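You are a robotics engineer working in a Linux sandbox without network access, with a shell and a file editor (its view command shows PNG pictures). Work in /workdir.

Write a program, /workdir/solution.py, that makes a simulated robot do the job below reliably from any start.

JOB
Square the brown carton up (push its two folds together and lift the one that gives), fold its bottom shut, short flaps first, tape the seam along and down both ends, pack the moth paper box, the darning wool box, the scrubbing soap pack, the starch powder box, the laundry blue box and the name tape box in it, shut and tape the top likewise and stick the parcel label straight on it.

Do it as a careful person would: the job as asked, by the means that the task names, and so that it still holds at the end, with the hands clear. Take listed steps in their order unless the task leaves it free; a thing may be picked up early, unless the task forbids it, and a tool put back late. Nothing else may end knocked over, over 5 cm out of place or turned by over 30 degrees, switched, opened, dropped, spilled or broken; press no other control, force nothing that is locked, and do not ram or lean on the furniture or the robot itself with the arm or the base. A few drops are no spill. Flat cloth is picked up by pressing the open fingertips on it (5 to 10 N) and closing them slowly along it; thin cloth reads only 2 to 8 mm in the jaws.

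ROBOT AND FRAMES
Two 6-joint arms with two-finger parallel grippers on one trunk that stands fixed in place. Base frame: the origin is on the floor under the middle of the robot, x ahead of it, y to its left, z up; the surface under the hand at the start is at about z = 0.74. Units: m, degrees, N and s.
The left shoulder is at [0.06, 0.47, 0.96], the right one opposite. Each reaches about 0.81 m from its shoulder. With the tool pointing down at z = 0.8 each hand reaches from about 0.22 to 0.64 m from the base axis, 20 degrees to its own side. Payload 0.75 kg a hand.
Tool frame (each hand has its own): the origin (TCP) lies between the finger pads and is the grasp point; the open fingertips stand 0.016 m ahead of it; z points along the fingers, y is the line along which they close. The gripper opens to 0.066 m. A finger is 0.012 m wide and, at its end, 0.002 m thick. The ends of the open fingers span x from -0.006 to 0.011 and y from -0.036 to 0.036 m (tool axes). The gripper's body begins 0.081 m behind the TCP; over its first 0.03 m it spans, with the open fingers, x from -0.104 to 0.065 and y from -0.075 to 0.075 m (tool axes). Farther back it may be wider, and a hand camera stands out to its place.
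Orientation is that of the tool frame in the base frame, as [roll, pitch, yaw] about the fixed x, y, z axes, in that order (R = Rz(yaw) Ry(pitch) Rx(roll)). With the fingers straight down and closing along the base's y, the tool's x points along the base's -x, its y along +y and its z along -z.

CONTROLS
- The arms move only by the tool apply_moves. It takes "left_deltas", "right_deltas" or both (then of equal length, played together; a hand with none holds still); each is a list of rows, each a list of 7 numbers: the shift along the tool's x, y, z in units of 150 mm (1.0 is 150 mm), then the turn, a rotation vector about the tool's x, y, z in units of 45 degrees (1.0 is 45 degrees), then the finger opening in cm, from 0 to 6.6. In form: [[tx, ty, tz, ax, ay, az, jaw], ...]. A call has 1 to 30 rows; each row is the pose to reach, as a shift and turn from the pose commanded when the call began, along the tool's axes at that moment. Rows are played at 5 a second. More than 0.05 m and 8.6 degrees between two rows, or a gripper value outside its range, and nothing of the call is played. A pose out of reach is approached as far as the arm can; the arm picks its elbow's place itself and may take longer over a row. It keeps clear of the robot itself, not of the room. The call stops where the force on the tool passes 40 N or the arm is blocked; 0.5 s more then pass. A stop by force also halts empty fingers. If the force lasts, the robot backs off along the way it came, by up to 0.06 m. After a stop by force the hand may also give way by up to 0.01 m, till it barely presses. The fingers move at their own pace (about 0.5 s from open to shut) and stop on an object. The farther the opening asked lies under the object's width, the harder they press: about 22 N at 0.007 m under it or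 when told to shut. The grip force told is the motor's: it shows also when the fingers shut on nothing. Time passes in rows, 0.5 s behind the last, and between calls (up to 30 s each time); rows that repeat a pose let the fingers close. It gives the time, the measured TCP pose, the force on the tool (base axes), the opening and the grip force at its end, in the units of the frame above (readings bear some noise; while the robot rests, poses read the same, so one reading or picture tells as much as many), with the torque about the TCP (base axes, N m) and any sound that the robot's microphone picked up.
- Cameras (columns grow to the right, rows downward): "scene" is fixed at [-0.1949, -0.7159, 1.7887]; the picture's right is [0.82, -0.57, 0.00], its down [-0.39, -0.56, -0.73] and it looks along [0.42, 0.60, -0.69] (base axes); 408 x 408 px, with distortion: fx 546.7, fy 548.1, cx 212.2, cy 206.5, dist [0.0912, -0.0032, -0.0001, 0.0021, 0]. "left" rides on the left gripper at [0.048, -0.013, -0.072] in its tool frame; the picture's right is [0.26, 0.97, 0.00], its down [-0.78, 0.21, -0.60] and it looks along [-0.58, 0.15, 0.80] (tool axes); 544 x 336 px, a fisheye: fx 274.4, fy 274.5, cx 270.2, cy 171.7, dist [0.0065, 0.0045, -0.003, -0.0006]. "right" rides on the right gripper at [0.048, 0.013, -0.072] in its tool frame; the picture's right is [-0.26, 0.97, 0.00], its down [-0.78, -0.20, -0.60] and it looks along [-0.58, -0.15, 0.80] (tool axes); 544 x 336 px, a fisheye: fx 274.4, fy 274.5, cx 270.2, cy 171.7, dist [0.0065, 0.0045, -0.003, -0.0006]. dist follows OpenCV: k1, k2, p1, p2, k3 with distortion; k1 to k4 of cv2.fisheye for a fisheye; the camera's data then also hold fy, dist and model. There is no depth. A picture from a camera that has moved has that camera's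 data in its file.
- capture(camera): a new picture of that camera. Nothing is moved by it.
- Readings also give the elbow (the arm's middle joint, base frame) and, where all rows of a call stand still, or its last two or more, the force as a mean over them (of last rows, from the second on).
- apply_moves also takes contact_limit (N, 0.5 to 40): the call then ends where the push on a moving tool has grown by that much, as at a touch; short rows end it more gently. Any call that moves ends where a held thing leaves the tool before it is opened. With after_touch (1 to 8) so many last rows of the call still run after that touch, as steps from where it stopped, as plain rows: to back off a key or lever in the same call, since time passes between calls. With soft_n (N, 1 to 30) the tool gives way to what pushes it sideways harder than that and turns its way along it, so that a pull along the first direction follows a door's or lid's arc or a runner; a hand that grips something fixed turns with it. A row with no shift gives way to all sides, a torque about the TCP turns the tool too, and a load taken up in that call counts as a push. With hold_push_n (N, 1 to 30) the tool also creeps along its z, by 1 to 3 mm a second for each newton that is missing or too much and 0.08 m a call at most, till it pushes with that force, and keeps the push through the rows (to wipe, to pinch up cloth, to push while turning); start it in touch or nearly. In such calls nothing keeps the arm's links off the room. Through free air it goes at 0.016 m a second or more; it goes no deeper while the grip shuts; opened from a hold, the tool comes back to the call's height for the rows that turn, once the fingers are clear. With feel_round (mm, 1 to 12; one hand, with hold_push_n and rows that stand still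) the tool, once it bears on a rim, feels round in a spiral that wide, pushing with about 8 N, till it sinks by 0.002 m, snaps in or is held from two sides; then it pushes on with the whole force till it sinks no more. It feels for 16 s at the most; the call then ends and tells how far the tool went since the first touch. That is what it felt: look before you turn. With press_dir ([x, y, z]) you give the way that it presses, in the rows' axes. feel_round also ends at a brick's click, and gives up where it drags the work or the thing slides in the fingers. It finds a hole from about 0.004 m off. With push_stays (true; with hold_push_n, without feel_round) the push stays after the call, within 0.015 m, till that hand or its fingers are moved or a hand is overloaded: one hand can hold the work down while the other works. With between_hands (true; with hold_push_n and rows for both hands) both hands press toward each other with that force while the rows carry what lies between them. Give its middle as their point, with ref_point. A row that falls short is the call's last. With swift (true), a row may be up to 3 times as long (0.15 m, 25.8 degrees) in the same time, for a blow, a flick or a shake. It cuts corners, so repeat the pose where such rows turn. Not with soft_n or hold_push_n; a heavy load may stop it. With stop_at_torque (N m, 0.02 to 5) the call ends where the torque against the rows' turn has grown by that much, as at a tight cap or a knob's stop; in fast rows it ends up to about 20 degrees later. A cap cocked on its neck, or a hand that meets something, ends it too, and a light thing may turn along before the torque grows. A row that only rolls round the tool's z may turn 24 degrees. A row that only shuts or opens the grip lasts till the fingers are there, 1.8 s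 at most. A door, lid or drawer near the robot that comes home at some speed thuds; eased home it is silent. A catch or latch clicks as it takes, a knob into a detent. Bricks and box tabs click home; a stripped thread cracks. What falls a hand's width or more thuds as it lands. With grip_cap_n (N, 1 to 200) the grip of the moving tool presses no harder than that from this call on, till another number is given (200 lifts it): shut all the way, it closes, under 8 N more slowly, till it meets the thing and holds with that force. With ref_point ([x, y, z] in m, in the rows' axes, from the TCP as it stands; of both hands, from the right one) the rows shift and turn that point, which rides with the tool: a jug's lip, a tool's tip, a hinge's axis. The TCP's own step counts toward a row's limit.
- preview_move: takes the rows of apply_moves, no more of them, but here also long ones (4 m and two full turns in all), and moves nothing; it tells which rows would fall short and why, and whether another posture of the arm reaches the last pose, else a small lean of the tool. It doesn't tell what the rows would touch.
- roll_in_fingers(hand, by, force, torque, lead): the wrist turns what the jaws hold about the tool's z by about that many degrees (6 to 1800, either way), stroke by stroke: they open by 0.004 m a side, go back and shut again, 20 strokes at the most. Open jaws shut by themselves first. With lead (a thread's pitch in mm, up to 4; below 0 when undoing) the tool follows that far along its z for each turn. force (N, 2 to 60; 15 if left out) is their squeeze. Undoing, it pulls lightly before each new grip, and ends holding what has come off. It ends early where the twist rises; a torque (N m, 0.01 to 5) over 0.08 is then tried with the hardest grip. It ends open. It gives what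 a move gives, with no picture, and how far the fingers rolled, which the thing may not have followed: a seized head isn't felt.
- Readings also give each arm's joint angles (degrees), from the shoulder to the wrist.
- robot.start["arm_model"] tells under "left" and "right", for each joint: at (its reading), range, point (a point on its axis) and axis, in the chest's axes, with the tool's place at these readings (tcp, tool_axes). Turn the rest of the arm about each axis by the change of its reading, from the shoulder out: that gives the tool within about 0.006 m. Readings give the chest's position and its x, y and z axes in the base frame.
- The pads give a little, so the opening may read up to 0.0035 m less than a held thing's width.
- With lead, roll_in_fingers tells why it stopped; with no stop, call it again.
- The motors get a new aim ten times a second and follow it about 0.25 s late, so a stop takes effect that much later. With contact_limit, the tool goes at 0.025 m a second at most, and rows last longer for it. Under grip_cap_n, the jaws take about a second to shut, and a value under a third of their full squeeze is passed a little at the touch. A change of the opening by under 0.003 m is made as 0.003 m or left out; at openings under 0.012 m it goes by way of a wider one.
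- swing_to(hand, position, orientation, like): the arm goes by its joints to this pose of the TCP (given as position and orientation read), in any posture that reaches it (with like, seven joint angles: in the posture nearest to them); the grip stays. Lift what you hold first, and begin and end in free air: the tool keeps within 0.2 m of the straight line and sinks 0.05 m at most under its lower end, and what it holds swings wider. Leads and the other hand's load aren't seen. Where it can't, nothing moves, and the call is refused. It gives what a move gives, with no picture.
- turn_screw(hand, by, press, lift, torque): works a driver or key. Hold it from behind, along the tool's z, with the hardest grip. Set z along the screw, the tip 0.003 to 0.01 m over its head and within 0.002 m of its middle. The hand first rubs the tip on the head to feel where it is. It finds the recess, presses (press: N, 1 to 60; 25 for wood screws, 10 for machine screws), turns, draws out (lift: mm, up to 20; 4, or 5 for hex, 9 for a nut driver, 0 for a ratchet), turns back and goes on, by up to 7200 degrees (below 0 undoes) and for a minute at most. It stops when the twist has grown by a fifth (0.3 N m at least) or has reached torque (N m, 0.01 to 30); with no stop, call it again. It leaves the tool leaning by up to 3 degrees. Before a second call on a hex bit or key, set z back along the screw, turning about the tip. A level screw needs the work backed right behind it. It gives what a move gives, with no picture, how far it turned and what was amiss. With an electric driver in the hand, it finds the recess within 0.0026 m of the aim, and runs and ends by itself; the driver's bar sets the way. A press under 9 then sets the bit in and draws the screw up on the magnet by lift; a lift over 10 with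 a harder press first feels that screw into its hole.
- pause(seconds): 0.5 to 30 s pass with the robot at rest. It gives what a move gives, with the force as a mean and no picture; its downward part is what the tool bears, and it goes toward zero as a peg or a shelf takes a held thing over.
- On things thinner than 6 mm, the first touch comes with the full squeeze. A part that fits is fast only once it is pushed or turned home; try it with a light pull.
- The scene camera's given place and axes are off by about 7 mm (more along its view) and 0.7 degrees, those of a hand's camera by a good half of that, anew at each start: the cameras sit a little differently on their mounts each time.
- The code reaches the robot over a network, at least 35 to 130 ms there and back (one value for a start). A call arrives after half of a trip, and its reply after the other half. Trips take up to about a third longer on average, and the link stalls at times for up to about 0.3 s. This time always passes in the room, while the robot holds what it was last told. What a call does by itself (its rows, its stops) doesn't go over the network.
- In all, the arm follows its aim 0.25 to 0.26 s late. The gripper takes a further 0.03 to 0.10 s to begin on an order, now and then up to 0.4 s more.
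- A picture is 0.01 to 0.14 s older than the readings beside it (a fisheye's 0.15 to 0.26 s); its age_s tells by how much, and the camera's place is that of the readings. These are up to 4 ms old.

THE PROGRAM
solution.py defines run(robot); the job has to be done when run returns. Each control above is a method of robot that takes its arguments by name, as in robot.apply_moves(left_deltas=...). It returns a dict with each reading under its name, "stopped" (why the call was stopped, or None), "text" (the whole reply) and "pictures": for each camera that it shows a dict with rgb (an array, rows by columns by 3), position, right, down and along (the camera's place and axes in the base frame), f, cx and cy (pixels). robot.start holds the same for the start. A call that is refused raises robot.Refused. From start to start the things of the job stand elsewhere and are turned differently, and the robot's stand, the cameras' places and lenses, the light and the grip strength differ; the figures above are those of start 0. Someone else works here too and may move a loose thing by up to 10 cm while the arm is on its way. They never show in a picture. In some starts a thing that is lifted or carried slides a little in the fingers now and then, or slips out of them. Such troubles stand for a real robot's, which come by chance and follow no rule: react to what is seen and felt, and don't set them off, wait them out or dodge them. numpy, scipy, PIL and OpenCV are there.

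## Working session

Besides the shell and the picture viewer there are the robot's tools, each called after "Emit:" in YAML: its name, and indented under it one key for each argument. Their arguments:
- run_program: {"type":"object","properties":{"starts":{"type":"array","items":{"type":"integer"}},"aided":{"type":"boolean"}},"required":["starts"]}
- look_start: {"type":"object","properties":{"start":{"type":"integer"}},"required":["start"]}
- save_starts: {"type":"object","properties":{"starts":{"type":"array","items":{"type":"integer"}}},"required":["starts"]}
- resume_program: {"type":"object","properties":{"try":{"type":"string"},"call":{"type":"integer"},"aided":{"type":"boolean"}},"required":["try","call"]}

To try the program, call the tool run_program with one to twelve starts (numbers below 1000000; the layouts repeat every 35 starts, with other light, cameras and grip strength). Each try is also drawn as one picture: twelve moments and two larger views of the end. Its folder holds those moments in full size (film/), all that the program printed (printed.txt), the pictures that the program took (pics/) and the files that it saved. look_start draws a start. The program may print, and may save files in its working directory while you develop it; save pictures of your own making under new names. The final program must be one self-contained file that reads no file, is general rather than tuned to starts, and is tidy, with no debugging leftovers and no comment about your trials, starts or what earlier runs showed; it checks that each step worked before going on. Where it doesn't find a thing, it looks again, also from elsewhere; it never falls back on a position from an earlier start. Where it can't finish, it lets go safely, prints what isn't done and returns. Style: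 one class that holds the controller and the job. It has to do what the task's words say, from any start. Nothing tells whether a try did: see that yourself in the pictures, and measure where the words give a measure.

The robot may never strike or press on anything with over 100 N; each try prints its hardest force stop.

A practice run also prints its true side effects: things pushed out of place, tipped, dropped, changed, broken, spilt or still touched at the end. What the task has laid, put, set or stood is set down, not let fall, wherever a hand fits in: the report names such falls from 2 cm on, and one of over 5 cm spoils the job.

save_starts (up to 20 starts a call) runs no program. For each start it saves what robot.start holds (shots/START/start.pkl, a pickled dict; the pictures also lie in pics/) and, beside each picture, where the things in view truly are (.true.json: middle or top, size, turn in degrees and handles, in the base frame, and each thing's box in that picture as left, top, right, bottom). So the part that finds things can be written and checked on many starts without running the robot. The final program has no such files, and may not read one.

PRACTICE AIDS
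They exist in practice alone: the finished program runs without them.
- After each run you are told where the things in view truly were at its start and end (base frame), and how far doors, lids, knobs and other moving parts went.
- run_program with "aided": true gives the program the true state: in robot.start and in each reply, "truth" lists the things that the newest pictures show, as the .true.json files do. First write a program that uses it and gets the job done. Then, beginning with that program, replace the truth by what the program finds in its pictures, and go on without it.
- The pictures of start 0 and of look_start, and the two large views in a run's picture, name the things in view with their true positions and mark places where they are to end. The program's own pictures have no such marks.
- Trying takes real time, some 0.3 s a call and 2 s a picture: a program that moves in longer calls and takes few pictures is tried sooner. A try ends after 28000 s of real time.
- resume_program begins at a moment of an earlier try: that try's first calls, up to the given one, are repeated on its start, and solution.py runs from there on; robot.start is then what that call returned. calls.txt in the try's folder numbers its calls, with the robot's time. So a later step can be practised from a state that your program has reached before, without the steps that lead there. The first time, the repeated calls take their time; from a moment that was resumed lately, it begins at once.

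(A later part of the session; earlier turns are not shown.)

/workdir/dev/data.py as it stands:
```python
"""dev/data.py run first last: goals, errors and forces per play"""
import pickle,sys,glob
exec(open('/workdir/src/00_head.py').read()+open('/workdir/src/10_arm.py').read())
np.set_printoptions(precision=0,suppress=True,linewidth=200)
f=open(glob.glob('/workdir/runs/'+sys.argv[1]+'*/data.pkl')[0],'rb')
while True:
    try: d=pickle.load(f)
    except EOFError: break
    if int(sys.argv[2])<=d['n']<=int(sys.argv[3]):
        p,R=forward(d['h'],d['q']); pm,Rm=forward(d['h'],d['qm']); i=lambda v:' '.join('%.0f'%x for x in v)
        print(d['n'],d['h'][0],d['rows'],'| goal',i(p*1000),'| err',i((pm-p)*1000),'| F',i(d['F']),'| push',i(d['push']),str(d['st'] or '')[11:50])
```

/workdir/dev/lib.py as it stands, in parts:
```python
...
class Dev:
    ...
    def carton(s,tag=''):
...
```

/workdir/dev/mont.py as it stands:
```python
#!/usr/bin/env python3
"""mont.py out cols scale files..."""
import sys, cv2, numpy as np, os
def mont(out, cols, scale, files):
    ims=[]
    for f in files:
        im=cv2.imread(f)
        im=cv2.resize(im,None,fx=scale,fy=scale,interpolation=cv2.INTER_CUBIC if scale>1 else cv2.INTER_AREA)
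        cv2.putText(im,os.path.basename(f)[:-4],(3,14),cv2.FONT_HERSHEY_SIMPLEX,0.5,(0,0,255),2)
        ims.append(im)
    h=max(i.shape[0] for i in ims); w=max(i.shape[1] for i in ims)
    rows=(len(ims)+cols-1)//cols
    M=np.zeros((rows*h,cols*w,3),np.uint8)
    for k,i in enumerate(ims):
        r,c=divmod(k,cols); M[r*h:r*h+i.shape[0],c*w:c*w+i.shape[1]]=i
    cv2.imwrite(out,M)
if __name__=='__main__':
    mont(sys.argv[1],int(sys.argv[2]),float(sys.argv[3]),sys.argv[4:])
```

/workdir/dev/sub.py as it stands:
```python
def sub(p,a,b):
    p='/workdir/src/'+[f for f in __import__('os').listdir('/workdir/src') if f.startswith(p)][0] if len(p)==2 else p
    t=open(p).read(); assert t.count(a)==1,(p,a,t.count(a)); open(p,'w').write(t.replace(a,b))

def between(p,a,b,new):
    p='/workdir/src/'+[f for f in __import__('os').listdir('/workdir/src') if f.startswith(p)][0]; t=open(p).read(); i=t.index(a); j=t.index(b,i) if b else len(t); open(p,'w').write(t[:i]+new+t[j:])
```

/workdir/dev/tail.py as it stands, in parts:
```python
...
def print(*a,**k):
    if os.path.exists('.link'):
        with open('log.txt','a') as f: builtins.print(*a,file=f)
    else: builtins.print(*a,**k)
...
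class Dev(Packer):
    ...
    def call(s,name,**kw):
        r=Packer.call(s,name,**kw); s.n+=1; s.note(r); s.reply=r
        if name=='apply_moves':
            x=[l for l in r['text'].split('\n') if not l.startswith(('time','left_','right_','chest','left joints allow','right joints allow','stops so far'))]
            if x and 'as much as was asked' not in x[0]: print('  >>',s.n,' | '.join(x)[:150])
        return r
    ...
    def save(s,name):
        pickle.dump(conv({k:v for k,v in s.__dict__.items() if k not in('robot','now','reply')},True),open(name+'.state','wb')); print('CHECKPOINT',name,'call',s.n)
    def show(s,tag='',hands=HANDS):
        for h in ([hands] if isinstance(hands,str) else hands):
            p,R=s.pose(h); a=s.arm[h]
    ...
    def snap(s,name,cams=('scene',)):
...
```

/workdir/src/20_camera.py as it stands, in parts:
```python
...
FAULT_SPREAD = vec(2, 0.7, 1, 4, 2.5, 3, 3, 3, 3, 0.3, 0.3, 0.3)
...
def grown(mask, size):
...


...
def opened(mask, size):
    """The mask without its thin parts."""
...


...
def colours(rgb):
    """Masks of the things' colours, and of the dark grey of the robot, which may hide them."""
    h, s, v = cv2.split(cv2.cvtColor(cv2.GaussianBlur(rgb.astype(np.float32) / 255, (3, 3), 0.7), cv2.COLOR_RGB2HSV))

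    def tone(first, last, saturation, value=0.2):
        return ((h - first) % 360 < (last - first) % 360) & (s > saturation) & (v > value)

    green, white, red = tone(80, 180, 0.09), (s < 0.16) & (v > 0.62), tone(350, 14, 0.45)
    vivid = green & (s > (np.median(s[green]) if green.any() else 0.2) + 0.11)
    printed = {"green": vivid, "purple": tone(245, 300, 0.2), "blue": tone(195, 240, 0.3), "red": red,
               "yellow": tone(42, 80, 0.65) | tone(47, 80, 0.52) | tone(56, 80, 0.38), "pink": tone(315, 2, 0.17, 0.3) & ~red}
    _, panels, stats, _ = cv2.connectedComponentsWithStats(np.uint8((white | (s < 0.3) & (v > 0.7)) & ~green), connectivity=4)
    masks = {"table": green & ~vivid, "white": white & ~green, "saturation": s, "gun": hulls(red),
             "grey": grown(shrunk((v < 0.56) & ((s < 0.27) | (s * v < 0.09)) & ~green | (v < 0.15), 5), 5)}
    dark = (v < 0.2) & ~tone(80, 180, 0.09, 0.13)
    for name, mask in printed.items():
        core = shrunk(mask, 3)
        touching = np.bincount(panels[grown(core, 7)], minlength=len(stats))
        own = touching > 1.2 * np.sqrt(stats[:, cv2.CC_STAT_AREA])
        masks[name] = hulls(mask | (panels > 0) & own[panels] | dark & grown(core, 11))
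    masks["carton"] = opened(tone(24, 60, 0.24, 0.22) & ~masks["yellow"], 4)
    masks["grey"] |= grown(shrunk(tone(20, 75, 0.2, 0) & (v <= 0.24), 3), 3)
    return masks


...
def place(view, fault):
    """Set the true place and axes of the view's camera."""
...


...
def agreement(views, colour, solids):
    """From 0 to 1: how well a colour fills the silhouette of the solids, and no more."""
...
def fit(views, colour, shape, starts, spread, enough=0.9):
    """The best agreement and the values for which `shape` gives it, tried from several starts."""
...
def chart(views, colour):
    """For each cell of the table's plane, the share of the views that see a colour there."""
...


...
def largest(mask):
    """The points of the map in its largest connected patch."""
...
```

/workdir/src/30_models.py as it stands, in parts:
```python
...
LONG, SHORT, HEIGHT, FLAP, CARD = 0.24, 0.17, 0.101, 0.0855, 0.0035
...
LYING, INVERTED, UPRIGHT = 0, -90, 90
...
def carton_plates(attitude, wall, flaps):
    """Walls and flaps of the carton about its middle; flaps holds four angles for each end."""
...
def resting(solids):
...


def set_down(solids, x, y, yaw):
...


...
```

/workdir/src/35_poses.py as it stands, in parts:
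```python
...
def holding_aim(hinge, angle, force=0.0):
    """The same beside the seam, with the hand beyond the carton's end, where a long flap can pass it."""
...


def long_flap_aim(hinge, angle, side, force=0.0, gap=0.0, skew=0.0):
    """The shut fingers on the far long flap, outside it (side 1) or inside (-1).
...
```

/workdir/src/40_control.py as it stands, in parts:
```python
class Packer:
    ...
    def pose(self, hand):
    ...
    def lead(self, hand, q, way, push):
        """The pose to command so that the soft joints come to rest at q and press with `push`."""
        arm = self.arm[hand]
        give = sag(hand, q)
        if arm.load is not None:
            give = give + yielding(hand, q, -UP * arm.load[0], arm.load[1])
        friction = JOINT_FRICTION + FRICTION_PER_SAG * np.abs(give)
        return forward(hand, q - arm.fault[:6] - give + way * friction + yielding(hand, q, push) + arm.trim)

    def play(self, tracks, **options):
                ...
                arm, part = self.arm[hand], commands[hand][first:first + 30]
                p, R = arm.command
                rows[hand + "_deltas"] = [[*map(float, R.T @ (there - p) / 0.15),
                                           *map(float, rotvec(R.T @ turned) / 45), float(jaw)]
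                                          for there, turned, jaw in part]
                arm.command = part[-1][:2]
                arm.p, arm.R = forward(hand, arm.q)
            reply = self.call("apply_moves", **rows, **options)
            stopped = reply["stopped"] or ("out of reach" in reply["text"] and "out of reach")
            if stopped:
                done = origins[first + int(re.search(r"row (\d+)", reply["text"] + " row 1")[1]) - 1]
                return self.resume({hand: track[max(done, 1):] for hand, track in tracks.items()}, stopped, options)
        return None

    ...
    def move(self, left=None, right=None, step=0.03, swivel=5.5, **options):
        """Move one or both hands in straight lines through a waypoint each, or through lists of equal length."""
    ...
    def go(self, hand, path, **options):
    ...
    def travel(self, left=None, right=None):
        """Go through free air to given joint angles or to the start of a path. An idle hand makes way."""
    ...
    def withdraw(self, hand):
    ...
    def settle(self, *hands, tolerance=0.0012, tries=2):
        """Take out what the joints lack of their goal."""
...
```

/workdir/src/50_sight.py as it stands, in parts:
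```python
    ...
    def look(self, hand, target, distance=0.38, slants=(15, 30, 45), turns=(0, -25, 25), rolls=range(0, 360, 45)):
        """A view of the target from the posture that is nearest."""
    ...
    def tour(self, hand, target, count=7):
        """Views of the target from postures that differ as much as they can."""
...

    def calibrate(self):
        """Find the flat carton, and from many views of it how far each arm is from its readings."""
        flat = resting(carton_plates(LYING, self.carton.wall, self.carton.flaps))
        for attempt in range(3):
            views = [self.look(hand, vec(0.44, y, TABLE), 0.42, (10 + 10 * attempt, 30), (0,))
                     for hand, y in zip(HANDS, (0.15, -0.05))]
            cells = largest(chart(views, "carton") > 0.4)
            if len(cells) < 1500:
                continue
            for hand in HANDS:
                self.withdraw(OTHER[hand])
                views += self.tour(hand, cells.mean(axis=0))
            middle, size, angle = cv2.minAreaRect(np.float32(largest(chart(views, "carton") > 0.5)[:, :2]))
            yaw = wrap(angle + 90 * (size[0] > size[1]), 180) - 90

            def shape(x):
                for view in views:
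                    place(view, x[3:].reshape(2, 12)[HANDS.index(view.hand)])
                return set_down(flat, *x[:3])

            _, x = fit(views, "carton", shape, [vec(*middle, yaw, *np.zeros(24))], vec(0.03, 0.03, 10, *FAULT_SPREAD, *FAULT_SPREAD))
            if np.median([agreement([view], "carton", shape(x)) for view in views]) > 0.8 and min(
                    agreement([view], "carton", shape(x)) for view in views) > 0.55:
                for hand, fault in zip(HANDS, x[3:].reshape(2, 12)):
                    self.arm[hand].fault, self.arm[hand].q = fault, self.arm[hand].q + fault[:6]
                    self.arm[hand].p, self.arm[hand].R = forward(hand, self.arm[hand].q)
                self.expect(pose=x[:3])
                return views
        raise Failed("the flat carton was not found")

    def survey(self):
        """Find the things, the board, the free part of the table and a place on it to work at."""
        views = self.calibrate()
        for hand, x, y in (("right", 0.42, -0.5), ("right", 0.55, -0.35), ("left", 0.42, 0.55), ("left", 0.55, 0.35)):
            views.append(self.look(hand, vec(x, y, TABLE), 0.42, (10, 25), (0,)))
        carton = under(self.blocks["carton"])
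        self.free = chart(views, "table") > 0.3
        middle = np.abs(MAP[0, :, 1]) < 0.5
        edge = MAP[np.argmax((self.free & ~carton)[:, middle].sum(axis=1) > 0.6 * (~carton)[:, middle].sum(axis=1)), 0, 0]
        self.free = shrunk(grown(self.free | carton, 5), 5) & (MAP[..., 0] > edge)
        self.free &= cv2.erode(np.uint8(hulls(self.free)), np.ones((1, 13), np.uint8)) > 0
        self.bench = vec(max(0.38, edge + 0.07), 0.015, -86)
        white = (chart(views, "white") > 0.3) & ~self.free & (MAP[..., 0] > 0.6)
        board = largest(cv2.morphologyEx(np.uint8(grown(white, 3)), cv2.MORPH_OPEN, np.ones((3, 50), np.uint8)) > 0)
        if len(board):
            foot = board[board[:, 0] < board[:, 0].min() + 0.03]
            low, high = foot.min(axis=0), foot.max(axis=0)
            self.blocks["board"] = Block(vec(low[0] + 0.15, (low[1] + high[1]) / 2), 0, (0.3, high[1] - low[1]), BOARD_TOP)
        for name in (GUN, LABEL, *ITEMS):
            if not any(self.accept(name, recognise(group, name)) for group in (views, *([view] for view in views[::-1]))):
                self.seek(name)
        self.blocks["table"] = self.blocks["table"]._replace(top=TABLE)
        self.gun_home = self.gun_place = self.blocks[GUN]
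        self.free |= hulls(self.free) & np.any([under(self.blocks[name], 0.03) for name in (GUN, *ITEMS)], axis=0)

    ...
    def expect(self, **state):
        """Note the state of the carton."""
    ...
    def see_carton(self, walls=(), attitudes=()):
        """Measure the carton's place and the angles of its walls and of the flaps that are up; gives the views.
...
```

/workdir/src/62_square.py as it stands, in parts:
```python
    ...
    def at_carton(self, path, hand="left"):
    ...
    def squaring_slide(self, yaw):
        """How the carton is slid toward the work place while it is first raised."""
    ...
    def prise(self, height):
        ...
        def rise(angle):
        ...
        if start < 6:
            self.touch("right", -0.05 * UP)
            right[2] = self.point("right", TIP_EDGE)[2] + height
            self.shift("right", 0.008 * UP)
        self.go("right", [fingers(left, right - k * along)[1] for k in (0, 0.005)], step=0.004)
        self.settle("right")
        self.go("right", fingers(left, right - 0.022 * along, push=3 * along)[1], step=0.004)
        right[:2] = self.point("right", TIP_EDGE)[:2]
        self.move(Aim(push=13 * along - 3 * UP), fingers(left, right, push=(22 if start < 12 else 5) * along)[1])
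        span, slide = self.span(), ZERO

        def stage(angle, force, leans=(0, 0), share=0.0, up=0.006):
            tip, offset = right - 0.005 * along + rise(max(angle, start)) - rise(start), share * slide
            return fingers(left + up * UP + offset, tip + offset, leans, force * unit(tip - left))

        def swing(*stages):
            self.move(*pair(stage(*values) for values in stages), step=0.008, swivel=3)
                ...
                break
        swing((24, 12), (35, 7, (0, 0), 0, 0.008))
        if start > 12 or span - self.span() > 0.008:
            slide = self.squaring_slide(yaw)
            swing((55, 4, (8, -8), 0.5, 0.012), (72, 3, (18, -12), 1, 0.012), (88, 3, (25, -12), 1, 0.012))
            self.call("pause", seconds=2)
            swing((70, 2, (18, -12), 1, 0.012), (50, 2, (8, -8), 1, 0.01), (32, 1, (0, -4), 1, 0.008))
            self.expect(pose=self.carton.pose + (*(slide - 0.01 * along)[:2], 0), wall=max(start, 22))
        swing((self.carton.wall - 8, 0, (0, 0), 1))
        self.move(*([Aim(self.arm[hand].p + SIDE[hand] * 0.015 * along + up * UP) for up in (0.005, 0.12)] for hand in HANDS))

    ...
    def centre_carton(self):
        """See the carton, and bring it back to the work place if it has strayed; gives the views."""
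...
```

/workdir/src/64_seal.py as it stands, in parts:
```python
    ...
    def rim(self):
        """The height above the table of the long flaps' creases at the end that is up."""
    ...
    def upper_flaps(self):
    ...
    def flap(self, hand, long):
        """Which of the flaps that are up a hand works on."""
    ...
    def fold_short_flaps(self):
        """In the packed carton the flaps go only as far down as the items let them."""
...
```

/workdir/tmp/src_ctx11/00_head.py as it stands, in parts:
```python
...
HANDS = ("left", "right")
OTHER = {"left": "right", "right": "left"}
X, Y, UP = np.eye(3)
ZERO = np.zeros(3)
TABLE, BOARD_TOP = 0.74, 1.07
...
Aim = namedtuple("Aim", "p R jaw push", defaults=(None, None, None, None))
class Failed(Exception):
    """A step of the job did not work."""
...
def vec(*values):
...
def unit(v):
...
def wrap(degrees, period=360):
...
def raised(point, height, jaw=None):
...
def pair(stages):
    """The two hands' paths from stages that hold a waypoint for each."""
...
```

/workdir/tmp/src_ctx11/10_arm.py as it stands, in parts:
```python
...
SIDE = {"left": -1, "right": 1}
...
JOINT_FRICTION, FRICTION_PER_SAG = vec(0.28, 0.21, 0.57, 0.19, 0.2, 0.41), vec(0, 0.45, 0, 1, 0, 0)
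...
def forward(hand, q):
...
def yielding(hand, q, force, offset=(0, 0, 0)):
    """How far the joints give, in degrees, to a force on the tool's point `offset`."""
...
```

```bash
cd /workdir && python dev/data.py 099_start22 983 996; grep -E "^  (>>|!!) (98|99|101|102)" runs/099_start22/log.txt | cut -c1-160; grep -n -B2 -A12 "fold_flaps call 5[0-9][0-9]" runs/082_start5/log.txt | cut -c1-170 | tail -40; python dev/mont.py tmp/m.png 2 1 runs/099_start22/v0980l.png runs/099_start22/v0982r.png runs/099_start22/v0997l.png runs/099_start22/v0999r.png
```

```text
983 r 10 | goal 357 -104 949 | err -3 -0 -1 | F 1 0 2 | push 0 0 0 
984 r 2 | goal 357 -104 889 | err 0 2 0 | F 1 -1 1 | push 0 0 0 
985 r 2 | goal 357 -104 889 | err 1 -0 -0 | F 2 3 -1 | push 0 0 0 
986 r 2 | goal 357 -104 889 | err 1 -0 -1 | F 2 1 -1 | push 0 0 0 
987 r 8 | goal 356 -74 846 | err 5 -1 1 | F -2 -1 4 | push 0 -0 -4 
988 l 14 | goal 541 15 971 | err 4 1 2 | F -3 3 -1 | push 0 0 0 
989 l 2 | goal 541 15 911 | err -0 0 4 | F 1 1 4 | push 0 0 0 
990 l 2 | goal 541 15 911 | err 1 0 3 | F 1 1 6 | push 0 0 0 
991 l 2 | goal 541 15 911 | err 2 -0 3 | F -3 2 5 | push 0 0 0 
992 l 21 | goal 410 29 855 | err 5 -7 32 | F -0 1 32 | push -0 -0 -6 
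994 l 11 | goal 444 10 966 | err -3 3 -5 | F 0 -0 -1 | push 0 0 0 
995 r 7 | goal 357 -104 979 | err 2 0 0 | F -0 -1 -2 | push 0 0 0 
996 l 17 | goal 282 84 1117 | err 0 3 2 | F 0 0 -2 | push 0 0 0 
```

View /workdir/tmp/m.png

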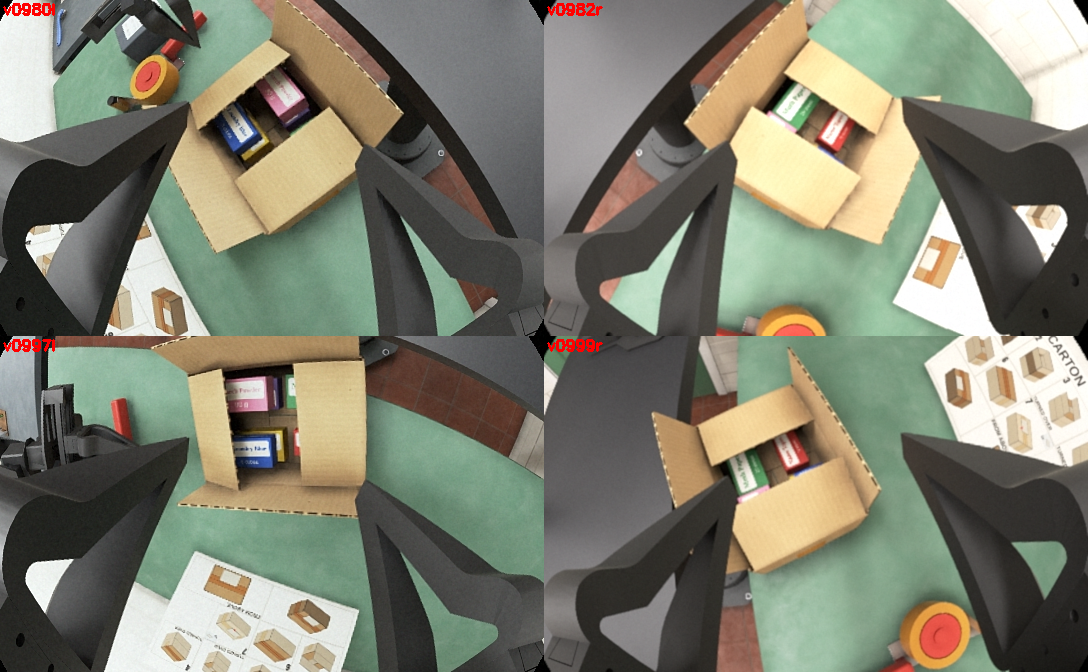

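```bash
cd /workdir && grep -vE "^  (see|>>|!!)" runs/082_start5/log.txt | awk '/--- fold_flaps/{n++} n==2' | cut -c1-190 | head -24; python dev/data.py 082_start5 505 535; ls runs/ | head -70 | tr '\n' ' '
```

```text
--- fold_flaps call 460 t=1109
  carton 464 [0.382 0.016] -89 wall 88 [-27 0 -24 1] views 2
   T  C[0.292 0.016 0.792] yaw91.0 tilt90 bato=-28 frto=-24 in[0.379 0.017 0.748] y91 lebo=90 lewa=88 riwa=88
  carton 475 [0.383 0.017] -89 wall 89 [-26 62 -26 86] views 2
   T  C[0.292 0.016 0.792] yaw91.0 tilt90 bato=-28 bawa=92 frto=-24 in[0.379 0.018 0.748] y91 leto=63 lewa=88 rito=86 riwa=88
  carton 492 [0.369 0.023] -84 wall 89 [52 88 -25 88] views 2
   T  C[0.279 0.017 0.792] yaw96.0 tilt90 bato=52 bawa=91 frto=-24 in[0.365 0.026 0.748] y96 leto=86 lewa=89 rito=88 riwa=89
  carton 505 [0.370 0.040] -76 wall 88 [53 88 46 88] views 2
   T  C[0.284 0.022 0.792] yaw104.0 tilt90 bato=53 frto=46 in[0.368 0.043 0.748] y104 lebo=90 leto=88 lewa=89 rito=88 riwa=89
  carton 521 [0.379 0.016] -87 wall 89 [53 88 46 88] views 2
   T  C[0.289 0.014 0.792] yaw93.0 tilt90 bato=53 frto=46 in[0.376 0.018 0.748] y93 lebo=90 leto=88 lewa=89 rito=88 riwa=89
CHECKPOINT c521 call 521
--- tape call 521 t=1293
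--- tape_half call 521 t=1293
  carton 525 [0.379 0.016] -87 wall 89 [53 88 46 88] views 2
   T  C[0.289 0.014 0.792] yaw93.0 tilt90 bato=53 frto=46 in[0.376 0.018 0.748] y93 lebo=90 leto=88 lewa=89 rito=88 riwa=89
  carton 562 [0.377 0.020] -87 wall 89 [90 88 90 88] views 2
   T  C[0.287 0.017 0.792] yaw93.0 tilt90 bato=90 frto=90 in[0.374 0.022 0.748] y93 lebo=90 leto=90 lewa=89 rito=90 riwa=89
  taped 564 True
CHECKPOINT c564 call 564
--- tape_half call 578 t=1421
  carton 582 [0.422 0.033] -104 wall 88 [90 88 90 88] views 2
   T  babo=90 bato=90 bawa=91 frto=90 in[0.418 0.038 0.748] y-104 leto=90 lewa=89 rito=90 riwa=89
  carton 596 [0.379 0.015] -86 wall 88 [90 88 90 88] views 2
507 l 45 | goal 327 213 907 | err -6 2 -4 | F 0 1 1 | push 0 0 0 
508 r 22 | goal 414 -132 907 | err 1 0 -1 | F -3 -1 1 | push 0 0 0 
509 l 3 | goal 332 194 827 | err 4 -3 4 | F -1 1 2 | push 0 0 0 
509 r 3 | goal 409 -113 827 | err -2 -0 1 | F -2 -1 1 | push 0 0 0 
510 l 2 | goal 332 194 827 | err -0 -2 1 | F 0 -0 2 | push 0 0 0 
510 r 2 | goal 409 -113 827 | err -0 1 0 | F -3 -1 2 | push 0 0 0 
511 l 2 | goal 332 194 827 | err -0 1 -0 | F 0 -1 -2 | push 0 0 0 
512 l 8 | goal 337 174 827 | err 3 3 -1 | F -5 14 4 | push 3 -13 0 
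512 r 8 | goal 404 -94 827 | err 1 -1 -0 | F -0 -15 1 | push -3 13 0 
513 l 10 | goal 370 153 832 | err 2 4 -2 | F -3 13 2 | push 1 -13 0 
513 r 10 | goal 390 -123 832 | err -2 -0 -2 | F 3 -9 -4 | push -1 13 0 
514 l 1 | goal 370 153 827 | err 2 3 3 | F -6 16 6 | push 1 -13 0 
514 r 1 | goal 390 -123 827 | err -2 -0 2 | F -2 -13 4 | push -1 13 0 
515 l 8 | goal 368 183 827 | err 0 3 -1 | F 2 0 -2 | push 0 0 0 
515 r 8 | goal 392 -153 827 | err -2 -2 -1 | F 2 0 -2 | push 0 0 0 
516 l 4 | goal 367 203 927 | err -1 2 -2 | F 2 -1 -1 | push 0 0 0 
516 r 4 | goal 393 -173 927 | err -0 -1 -1 | F 2 1 -1 | push 0 0 0 
518 l 49 | goal 296 133 1100 | err 2 -4 11 | F 1 -1 0 | push 0 0 0 
520 r 20 | goal 362 -187 1060 | err -1 -1 -0 | F 0 1 -2 | push 0 0 0 
522 l 3 | goal 296 133 1100 | err 0 -0 -3 | F 1 -2 1 | push 0 0 0 
524 r 3 | goal 362 -186 1061 | err -0 -1 2 | F -0 -1 -1 | push 0 0 0 
526 l 23 | goal 296 470 1079 | err 1 1 1 | F -1 -0 -2 | push 0 0 0 
527 r 16 | goal 513 -669 856 | err 0 1 -6 | F -3 0 0 | push 0 0 0 
529 r 2 | goal 536 -666 801 | err -1 3 1 | F -4 1 1 | push 0 0 0 
530 r 2 | goal 536 -666 801 | err 1 -0 -1 | F -4 2 1 | push 0 0 0 
531 r 2 | goal 536 -666 801 | err -1 0 -2 | F 4 -2 -2 | push 0 0 0 
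532 r 7 | goal 536 -666 766 | err -1 0 -1 | F 0 -0 1 | push 0 0 0 
533 r 2 | goal 536 -666 766 | err -1 0 -1 | F -4 1 1 | push 0 0 0 
534 r 2 | goal 536 -666 766 | err 1 -0 -1 | F -3 1 1 | push 0 0 0 
535 r 8 | goal 536 -666 766 | err 2 -0 -1 | F -4 2 1 | push 0 0 0 
003_start6 004_start9 005_start36 006_start36 006_start6 007_start36 008_start36 009_start36 010_start36 011_start36 012_start36 013_start36 014_start5 015_start5 016_start5 017_start5 018_start5 019_start5 020_start5 021_start5 022_start36 023_start36 024_start5 025_start22 025_start5 026_start5 027_start22 027_start36 027_start5 028_start22 028_start36 028_start5 029_start22 029_start5 029_start6 030_start22 030_start5 031_start5 032_start5 033_start5 034_start5 035_start22 036_start5 037_start5 038_start5 039_start5 040_start5 041_start5 042_start5 043_start5 044_start5 045_start5 046_start5 047_start5 048_start5 049_start5 050_start5 051_start5 052_start5 053_start5 054_start5 055_start5 056_start5 057_start5 058_start5 059_start12 059_start19 059_start34 059_start5 060_start5 
```

```bash
cd /workdir && python dev/data.py 082_start5 476 503 | grep -v " 2 | "; cat dev/sub.py dev/mk.sh; cat dev/exp.py | head -60
```

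```text
476 r 10 | goal 350 -93 945 | err 1 0 -3 | F 0 0 1 | push 0 0 0 
481 l 15 | goal 542 14 969 | err 6 1 1 | F -5 4 -0 | push 0 0 0 
485 l 22 | goal 406 30 855 | err -6 -5 5 | F -1 0 17 | push -0 -0 -6 
487 l 11 | goal 440 11 966 | err -5 -0 -9 | F -1 -1 -2 | push 0 0 0 
489 l 16 | goal 280 86 1118 | err -0 0 1 | F 1 -0 -1 | push 0 0 0 
493 l 17 | goal 414 28 948 | err -2 -1 -4 | F -1 -0 0 | push 0 0 0 
498 l 22 | goal 391 39 855 | err 27 13 5 | F 14 -1 6 | push -0 -0 -6 
498 r 22 | goal 347 8 855 | err -25 26 38 | F -9 -2 30 | push 0 0 -6 
500 l 11 | goal 426 22 966 | err -2 -2 -0 | F -0 -1 -2 | push 0 0 0 
500 r 11 | goal 312 25 966 | err 1 -1 -5 | F 0 0 -1 | push 0 0 0 
501 r 19 | goal 296 -470 1079 | err -2 0 0 | F 3 1 1 | push 0 0 0 
502 l 17 | goal 267 94 1105 | err 1 3 1 | F -0 0 -1 | push 0 0 0 
def sub(p,a,b):
    p='/workdir/src/'+[f for f in __import__('os').listdir('/workdir/src') if f.startswith(p)][0] if len(p)==2 else p
    t=open(p).read(); assert t.count(a)==1,(p,a,t.count(a)); open(p,'w').write(t.replace(a,b))

def between(p,a,b,new):
    p='/workdir/src/'+[f for f in __import__('os').listdir('/workdir/src') if f.startswith(p)][0]; t=open(p).read(); i=t.index(a); j=t.index(b,i) if b else len(t); open(p,'w').write(t[:i]+new+t[j:])
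#!/bin/bash
# src/*.py + practice subclass + helper experiments + stdin -> solution.py
cd /workdir; cat src/*.py dev/tail.py dev/exp.py - > solution.py; python3 -c "import solution"
def roller(d,tag):
    d.pic('scene'); g=d.T['red tape gun']; c=d.T['brown carton inside']; s=rz(wrap(c['yaw']+90,180)-90)[:,0]; C=A(g['centre'])-A(c['top']); v=A(g['centre'])-A(g['handles'][0])
    al=np.degrees(np.arctan2(-v[2],v@s))+10.6; x=C@s+.142*cosd(al)-.051*sind(al); z=g['centre'][2]-.142*sind(al)-.051*cosd(al)-TABLE-d.rim()-CARD/2
    a=d.arm['right']; p,R=d.pose('right'); e=p+R@in_fingers(GUN_ROLLER,ZERO)-a.p-a.R@in_fingers(GUN_ROLLER,ZERO)
    print(d.n,tag,'true x %.0f z %.0f n %.0f slope %.0f'%(x*1e3,z*1e3,1e3*(C+1.5*v)@np.cross(UP,s),al),'err s %.0f z %.0f'%(e@s*1e3,e[2]*1e3),'F s %.0f z %.0f'%(A(d.now['right_wrist_force'])@s,d.now['right_wrist_force'][2]),'w %.1f'%(d.width('right')*1e3),d.heard,f3(c['top'][:2]),'gy',g['yaw'],'gt',g['tilt']); d.heard=[]
    return (C+1.5*v)@np.cross(UP,s)
def gunrel(d,tag):
    d.pic('scene'); p,R=d.pose('right'); t=[t for t in d.last if t['name']=='red tape gun']
    print(d.n,tag,'t%.1f'%d.now['time'],'w%.1f'%(1000*d.width('right')),t and (f3((A(t[0]['centre'])-p)@R*1000,0),f3((A(t[0]['handles'][0])-p)@R*1000,0)),d.heard); d.heard=[]
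```

```bash
cd /workdir && cat > tmp/e.py <<'E'
exec(open('dev/sub.py').read())
sub('20','''    masks["carton"] = opened(tone(24, 60, 0.24, 0.22) & ~masks["yellow"], 4)''',
'''    masks["carton"] = opened((tone(24, 60, 0.24, 0.22) | tone(40, 64, 0.16, 0.92)) & ~masks["yellow"], 4)''')
between('50','    def calibrate(self):','    def survey(self):','''    def calibrate(self):
        """Find the flat carton, and from many views of it how far each arm is from its readings."""
        flat = resting(carton_plates(LYING, self.carton.wall, self.carton.flaps))
        for attempt in range(3):
            views = [self.look(hand, vec(0.44, y, TABLE), 0.42, (10 + 10 * attempt, 30), (0,))
                     for hand, y in zip(HANDS, (0.15, -0.05))]
            cells = largest(chart(views, "carton") > 0.4)
            if len(cells) < 1500:
                continue
            for hand in HANDS:
                self.withdraw(OTHER[hand])
                views += self.tour(hand, cells.mean(axis=0))
            sheet = cv2.morphologyEx(np.uint8(grown(chart(views, "carton") > 0.5, 3)), cv2.MORPH_OPEN,
                                     cv2.getStructuringElement(cv2.MORPH_ELLIPSE, (31, 31)))  # without the tape roll
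            middle, size, angle = cv2.minAreaRect(np.float32(largest(sheet > 0)[:, :2]))
            yaw = wrap(angle + 90 * (size[0] > size[1]), 180) - 90

            def shape(x):
                for view in views:
                    place(view, x[3:].reshape(2, 12)[HANDS.index(view.hand)])
                return set_down(flat, *x[:3])

            _, x = fit(views, "carton", shape, [vec(*middle, yaw, *np.zeros(24))], vec(0.03, 0.03, 10, *FAULT_SPREAD, *FAULT_SPREAD))
            if sum(agreement([view], "carton", shape(x)) < 0.9 for view in views) <= 2 + attempt:
                for hand, fault in zip(HANDS, x[3:].reshape(2, 12)):
                    self.arm[hand].fault, self.arm[hand].q = fault, self.arm[hand].q + fault[:6]
                    self.arm[hand].p, self.arm[hand].R = forward(hand, self.arm[hand].q)
                self.expect(pose=x[:3])
                return views
        raise Failed("the flat carton was not found")

''')
sub('40','''        friction = JOINT_FRICTION + FRICTION_PER_SAG * np.abs(give)
        return forward(hand, q - arm.fault[:6] - give + way * friction + yielding(hand, q, push) + arm.trim)''',
'''        friction, pressing = JOINT_FRICTION + FRICTION_PER_SAG * np.abs(give), yielding(hand, q, push)
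        if push.any():  # an arm that lags farther behind its command counts as blocked
            pressing *= min(1, 0.05 / np.linalg.norm(forward(hand, q + pressing)[0] - forward(hand, q)[0]))
        return forward(hand, q - arm.fault[:6] - give + way * friction + pressing + arm.trim)''')
sub('40','''            stopped = reply["stopped"] or ("out of reach" in reply["text"] and "out of reach")''',
'''            stopped = reply["stopped"] or next((note for note in ("out of reach", "now the measured") if note in reply["text"]), None)''')
between('62','        self.move(Aim(push=13 * along - 3 * UP)','        swing((self.carton.wall - 8','''        stopped = self.move(Aim(push=13 * along - 3 * UP), fingers(left, right, push=(22 if start < 12 else 5) * along)[1])
        span, slide = self.span(), ZERO

        def stage(angle, force, leans=(0, 0), share=0.0, up=0.006):
            tip, offset = right - 0.005 * along + rise(max(angle, start)) - rise(start), share * slide
            return fingers(left + up * UP + offset, tip + offset, leans, force * unit(tip - left))

        def swing(*stages):
            return self.move(*pair(stage(*values) for values in stages), step=0.008, swivel=3)

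        for leans in ((0, 0), (-10, -10), (8, -10), (8, 8), (-10, 8), (0, 0)) if start < 12 else ():
            stopped = stopped or swing((start + 12, 22, leans, 0, 0.005))
            if span - self.span() > 0.002:
                break
        stopped = stopped or swing((24, 12), (35, 7, (0, 0), 0, 0.008))
        held = not stopped and all(np.linalg.norm(arm.p - self.pose(hand)[0]) < 0.015 for hand, arm in self.arm.items())
        if held and (start > 12 or span - self.span() > 0.008):
            slide = self.squaring_slide(yaw)
            swing((55, 4, (8, -8), 0.5, 0.012), (72, 3, (18, -12), 1, 0.012), (88, 3, (25, -12), 1, 0.012))
            self.call("pause", seconds=2)
            swing((70, 2, (18, -12), 1, 0.012), (50, 2, (8, -8), 1, 0.01), (32, 1, (0, -4), 1, 0.008))
            self.expect(pose=self.carton.pose + (*(slide - 0.01 * along)[:2], 0), wall=max(start, 22))
''')
sub('62','''        swing((self.carton.wall - 8, 0, (0, 0), 1))
        self.move(*([Aim(self.arm[hand].p + SIDE[hand] * 0.015 * along + up * UP) for''','''            swing((self.carton.wall - 8, 0, (0, 0), 1))
        self.move(*([Aim(self.arm[hand].p + SIDE[hand] * 0.015 * along + up * UP, push=ZERO) for''')
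t=open('dev/tail.py').read()
t=t.replace("""'stops so far'))]
            if x and 'as much as was asked' not in x[0]: print""","""'stops so far')) and 'as much as was asked' not in l]
            if x: print""")
open('dev/tail.py','w').write(t)
E
python tmp/e.py; for r in 5 22 16 1 3 13 28; do echo $r; grep -n -m3 -A0 "carton" runs/099_start$r/log.txt | head -0; done; python - <<'E'
import subprocess
for run,a,b in (('5',102,106),('22',174,179),('16',103,107),('1',242,247),('3',240,246),('28',155,164)):
    print(run); print(subprocess.run(f'python dev/data.py 099_start{run}/ {a} {b} | grep " r "'.replace('/ ',' '),shell=True,capture_output=True,text=True,cwd='/workdir').stdout)
E
```

```text
5
22
16
1
3
13
28
5
102 r 5 | goal 429 -217 761 | err 1 -1 2 | F -1 -6 4 | push -1 3 0 
103 r 7 | goal 430 -219 761 | err 0 2 2 | F 2 -21 2 | push -4 22 0 
104 r 5 | goal 429 -209 796 | err 0 1 2 | F 3 -18 1 | push -4 22 -2 
105 r 9 | goal 424 -184 853 | err -1 -0 2 | F 2 -6 0 | push -1 7 -2 
106 r 18 | goal 379 -135 927 | err -2 -2 -0 | F -2 -5 0 | push -0 2 -2 

22
174 r 7 | goal 390 -180 761 | err -1 2 -2 | F 0 -20 -1 | push -2 22 0 
175 r 5 | goal 389 -170 796 | err 1 -2 -3 | F 2 -19 0 | push -2 22 -2 
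176 r 4 | goal 389 -167 797 | err 2 -2 -3 | F 0 -22 2 | push -2 22 -2 
177 r 6 | goal 389 -167 797 | err 2 -2 -3 | F 1 -23 4 | push -2 22 -2 
178 r 9 | goal 386 -144 853 | err 3 -2 -1 | F 1 -8 1 | push -1 7 -2 
179 r 18 | goal 362 -102 927 | err 1 -5 -3 | F -1 -7 -0 | push -0 2 -2 

16
103 r 5 | goal 414 -209 761 | err 1 1 1 | F -2 -5 1 | push -1 3 0 
104 r 7 | goal 415 -209 761 | err -0 3 1 | F 3 -19 1 | push -6 21 0 
105 r 5 | goal 413 -199 796 | err 2 1 4 | F 5 -19 1 | push -6 21 -2 
106 r 9 | goal 405 -175 853 | err 1 -2 3 | F 2 -6 -0 | push -2 6 -2 
107 r 17 | goal 391 -120 927 | err -2 -1 3 | F -1 -4 2 | push -1 2 -2 

1

3
240 r 5 | goal 420 -103 760 | err 1 -2 -1 | F -3 -5 0 | push 0 3 0 
241 r 7 | goal 420 -106 760 | err -2 1 -1 | F 4 -18 2 | push 0 22 0 
242 r 5 | goal 420 -96 795 | err 1 -6 -6 | F 0 -22 -1 | push -0 22 -2 
243 r 4 | goal 420 -93 797 | err 2 -3 -1 | F -3 -24 2 | push -0 22 -2 
244 r 6 | goal 420 -93 797 | err 2 -4 -2 | F -3 -25 5 | push -0 22 -2 
245 r 9 | goal 420 -70 851 | err 1 -1 1 | F 0 -6 -0 | push -0 7 -2 
246 r 30 | goal 351 -102 925 | err 2 -5 -3 | F -2 -7 -0 | push -0 2 -2 

28
155 r 2 | goal 459 -168 763 | err -0 1 -1 | F 1 1 -2 | push 0 0 0 
156 r 5 | goal 456 -152 763 | err -1 -0 -0 | F -2 -4 1 | push -1 3 0 
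157 r 7 | goal 455 -152 763 | err -3 2 -2 | F 7 -17 -0 | push -5 21 0 
158 r 5 | goal 453 -142 798 | err -1 -2 -1 | F 5 -20 0 | push -5 21 -2 
159 r 4 | goal 454 -144 797 | err 0 0 -0 | F 2 0 -1 | push 0 0 0 row 4 (right hand): the arm was blocked
160 r 8 | goal 455 -143 801 | err 0 0 0 | F -0 -1 0 | push 0 0 0 row 8 (right hand): the arm was blocked
161 r 8 | goal 453 -144 796 | err -0 1 -1 | F 6 -22 5 | push -5 21 -2 
162 r 9 | goal 447 -117 854 | err 1 -1 -1 | F 1 -6 0 | push -1 7 -2 
163 r 22 | goal 375 -104 927 | err 2 -4 -4 | F -2 -6 -1 | push -1 2 -2 
```

```bash
cd /workdir && dev/mk.sh <<'E'
def trial(robot):
    d=Dev(robot,'099_start22/c966'); d.n=966; d.LIMIT=3000
    d.centre_carton(); d.fold_short_flaps(); d.see_carton(); d.save('a')
    start = d.upper_flaps()[d.flap("right", False)]
    path = [holding_aim(d.rim() - CARD, angle, 4 * (angle > start)) for angle in (start - 25, start, 80, 96)]
    path = d.at_carton([raised(path[0], 0.06), *path], "right")
    d.travel(right=path); d.go("right", path[1]); d.settle("right"); d.go("right", path[2:], step=0.008)
    d.snap('h96',('scene','left')); d.show('h96')
    d.go('right',d.at_carton(holding_aim(d.rim()-CARD,102,6),'right'),step=.004)
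    d.snap('h102',('scene','left')); d.show('h102')
    def at(angle, force=0.0, gap=0.0): return d.at_carton(long_flap_aim(d.rim(), angle, 1, force, gap, -52 - d.carton.pose[2]))
    d.travel(left=[raised(at(-25,gap=.018),.06),at(-25,gap=.018),at(0),at(45),at(90)]); d.go('left',at(-25,gap=.018)); d.settle('left')
    d.go('left',at(-25),step=.01)
    for a in (-10,2,10,18,26,36):
        d.go('left',at(a,6),step=.008); d.snap(f'l{a}',('scene','right')); d.show(f'l{a}')
    d.go('left',[at(10),at(-10),at(-25,gap=.018)],step=.01); d.snap('back')
E
```

```text
(no output)
```

Emit:
resume_program:
  try: "099_start22"
  call: 966
  aided: true

```text
start 22: the program ran to its end; ended at 2136 s after 49 calls; force stops 0; side effects: post carton left top is still touched; post carton front top is still touched; picture: runs/102_start22/film.png
truly, at the start (base frame, m): brown carton middle [0.393, 0.11, 0.742], turned -84.0 degrees; moth paper box middle [0.629, 0.399, 0.752], turned -114.0 degrees; brown carton inside top [0.349, 0.106, 0.828], turned -84.0 degrees; darning wool box middle [0.343, 0.349, 0.755], turned 153.0 degrees; scrubbing soap pack middle [0.455, 0.317, 0.757], turned 58.0 degrees; starch powder box middle [0.459, 0.475, 0.759], turned -84.0 degrees; laundry blue box middle [0.596, 0.5, 0.755], turned -176.0 degrees; name tape box middle [0.641, 0.158, 0.753], turned -128.0 degrees; parcel label middle [0.501, -0.456, 0.815], turned -89.0 degrees; brown carton back bottom flap middle [0.318, -0.068, 0.752], turned to 0.0 degrees (shut 90.0, open 0.0); brown carton front bottom flap middle [0.3, 0.101, 0.742], turned to 0.0 degrees (shut 90.0, open 0.0); brown carton left bottom flap middle [0.3, 0.136, 0.749], turned to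 0.0 degrees (shut 90.0, open 0.0); brown carton back wall middle [0.411, -0.059, 0.752], turned to 178.0 degrees (shut 90.0, open 0.0); brown carton left wall middle [0.39, 0.145, 0.749], turned to 2.0 degrees (shut 90.0, open 0.0); brown carton back top flap middle [0.504, -0.049, 0.752], turned to 0.0 degrees (shut 90.0, open 0.0); brown carton front top flap middle [0.487, 0.12, 0.742], turned to 0.0 degrees (shut 90.0, open 0.0)
truly, at the end (base frame, m): brown carton middle [0.266, -0.026, 0.792], turned 108.0 degrees; moth paper box middle [0.296, 0.037, 0.759], turned 106.0 degrees; brown carton inside top [0.348, 0.001, 0.748], turned 108.0 degrees; darning wool box middle [0.325, -0.06, 0.762], turned -74.0 degrees; scrubbing soap pack middle [0.405, -0.029, 0.764], turned 108.0 degrees; starch powder box middle [0.323, -0.062, 0.796], turned 107.0 degrees; laundry blue box middle [0.409, -0.034, 0.796], turned 107.0 degrees; name tape box middle [0.374, 0.059, 0.76], turned 107.0 degrees; parcel label middle [0.501, -0.456, 0.815], turned -89.0 degrees; brown carton left top flap middle [0.372, -0.074, 0.829], turned to 103.0 degrees (shut 90.0, open 0.0); brown carton left wall middle [0.385, -0.114, 0.792], turned to 89.0 degrees (shut 90.0, open 0.0); brown carton left bottom flap middle [0.372, -0.073, 0.745], turned to 89.7 degrees (shut 90.0, open 0.0); brown carton back top flap middle [0.428, 0.029, 0.886], turned to 3.3 degrees (shut 90.0, open 0.0); brown carton front bottom flap middle [0.307, -0.013, 0.742], turned to 90.0 degrees (shut 90.0, open 0.0); brown carton front top flap middle [0.248, -0.031, 0.882], turned to -25.6 degrees (shut 90.0, open 0.0); brown carton back wall middle [0.43, 0.03, 0.792], turned to 91.0 degrees (shut 90.0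, open 0.0)
truly, parts that move: brown carton back bottom flap turns from 90 (shut) to 0 (open) degrees: 0 at the start, -53.4 to 90.4 on the way, 90.1 at the end; brown carton front bottom flap turns from 90 (shut) to 0 (open) degrees: 0 at the start, -57.8 to 90.4 on the way, 90 at the end; brown carton left bottom flap turns from 90 (shut) to 0 (open) degrees: 0 at the start, 0 to 150.5 on the way, 89.7 at the end; brown carton back wall turns from 90 (shut) to 0 (open) degrees: 178 at the start, 45 to 178 on the way, 91 at the end; brown carton left wall turns from 90 (shut) to 0 (open) degrees: 2 at the start, 2 to 135 on the way, 89 at the end; brown carton back top flap turns from 90 (shut) to 0 (open) degrees: 0 at the start, -52.5 to 17.9 on the way, 3.3 at the end; brown carton front top flap turns from 90 (shut) to 0 (open) degrees: 0 at the start, -52.1 to 1.1 on the way, -25.6 at the end; brown carton left top flap turns from 90 (shut) to 0 (open) degrees: 0 at the start, 0 to 105.5 on the way, 103 at the end
```

```bash
cd /workdir && cut -c1-200 runs/102_start22/log.txt
```

```text
  carton 970 [0.384 0.015] -88 wall 89 [-25 0 -26 1] views 2
   T  C[0.300 0.011 0.792] yaw93.0 tilt90 bato=-26 frto=-26 in[0.387 0.015 0.748] y93 lebo=90 lewa=89 riwa=89
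  carton 982 [0.385 0.015] -88 wall 89 [-24 62 -27 86] views 2
   T  C[0.300 0.011 0.792] yaw93.0 tilt90 bato=-26 bawa=91 frto=-26 leto=63 lewa=89 ribo=90 rito=85 riwa=89
CHECKPOINT a call 982
   T h96 C[0.300 0.011 0.792] yaw93.0 tilt90 babo=90 bawa=91 frbo=90 frto=-26 in[0.387 0.016 0.748] y93 lebo=90 leto=98 lewa=89
987 h96 L p[0.365 0.154 1.111] e[-2 0 -0] r[-1 0 -0] F[1 -1 1] w66.0 q[47 81 58]
987 h96 R p[0.357 -0.073 0.847] e[3 2 1] r[0 -0 0] F[-1 -1 5] w0.0 q[91 42 49]
   T h102 C[0.300 0.011 0.792] yaw93.0 tilt90 babo=90 bawa=91 frbo=90 frto=-26 in[0.387 0.016 0.748] y93 lebo=90 leto=104 lewa=89
990 h102 L p[0.365 0.155 1.111] e[-2 0 -0] r[-1 0 -0] F[2 -1 -0] w66.0 q[47 81 58]
990 h102 R p[0.358 -0.073 0.842] e[4 2 1] r[-0 -1 0] F[0 -0 4] w0.0 q[92 42 48]
   T l-10 C[0.300 0.011 0.792] yaw93.0 tilt90 bawa=91 frbo=90 frto=-26 in[0.387 0.016 0.748] y93 lebo=90 leto=105 lewa=89
998 l-10 L p[0.495 0.007 0.925] e[-6 -6 9] r[-1 0 -0] F[1 1 10] w0.0 q[42 40 117]
998 l-10 R p[0.358 -0.073 0.841] e[4 2 -0] r[-0 -1 0] F[-1 1 4] w0.0 q[92 42 48]
   T l2 C[0.300 0.011 0.792] yaw93.0 tilt90 bato=16 bawa=91 frbo=90 frto=-26 in[0.387 0.016 0.748] y93 lebo=90 leto=105 lewa=89
1001 l2 L p[0.473 0.007 0.914] e[-9 -5 -3] r[0 1 -1] F[-1 1 2] w0.1 q[46 49 106]
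1001 l2 R p[0.358 -0.073 0.840] e[4 2 -0] r[-0 -1 0] F[-1 0 4] w0.0 q[92 42 48]
   T l10 C[0.294 0.006 0.792] yaw95.0 tilt90 bato=18 bawa=91 frbo=90 frto=-26 in[0.380 0.014 0.748] y95 lebo=90 leto=105 lewa=89
1004 l10 L p[0.464 0.011 0.910] e[-6 -0 -7] r[1 1 -1] F[6 -3 0] w0.0 q[47 48 105]
1004 l10 R p[0.358 -0.073 0.840] e[4 2 -1] r[-0 -1 0] F[-0 1 3] w0.0 q[92 42 48]
   T l18 C[0.286 -0.003 0.792] yaw99.0 tilt90 bato=18 bawa=91 frbo=90 frto=-26 in[0.371 0.010 0.748] y99 lebo=90 leto=104 lewa=89
1007 l18 L p[0.452 0.011 0.908] e[-6 0 -6] r[1 1 -1] F[6 -3 1] w0.0 q[48 46 104]
1007 l18 R p[0.357 -0.073 0.840] e[3 1 -1] r[-0 -1 0] F[-1 0 3] w0.0 q[92 42 48]
   T l26 C[0.279 -0.012 0.792] yaw102.0 tilt90 bato=18 bawa=91 frbo=90 frto=-26 in[0.363 0.007 0.748] y102 lebo=90 leto=103 lewa=89
1010 l26 L p[0.443 0.012 0.903] e[-4 2 -6] r[1 1 -0] F[6 -3 1] w0.0 q[49 44 103]
1010 l26 R p[0.357 -0.073 0.840] e[3 1 -1] r[-0 -1 0] F[-0 0 3] w0.0 q[92 42 48]
   T l36 C[0.266 -0.026 0.792] yaw108.0 tilt90 bato=16 bawa=91 frbo=90 frto=-26 in[0.349 0.001 0.748] y108 lebo=90 leto=103 lewa=89
1013 l36 L p[0.429 0.014 0.892] e[-5 3 -10] r[1 1 -0] F[6 -2 2] w0.0 q[51 42 101]
1013 l36 R p[0.357 -0.073 0.840] e[3 1 -1] r[-0 -1 0] F[-1 -1 3] w0.0 q[92 42 48]
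   T back C[0.266 -0.026 0.792] yaw108.0 tilt90 bato=3 bawa=91 frbo=90 frto=-26 in[0.348 0.001 0.748] y108 lebo=90 leto=103 lewa=89
```

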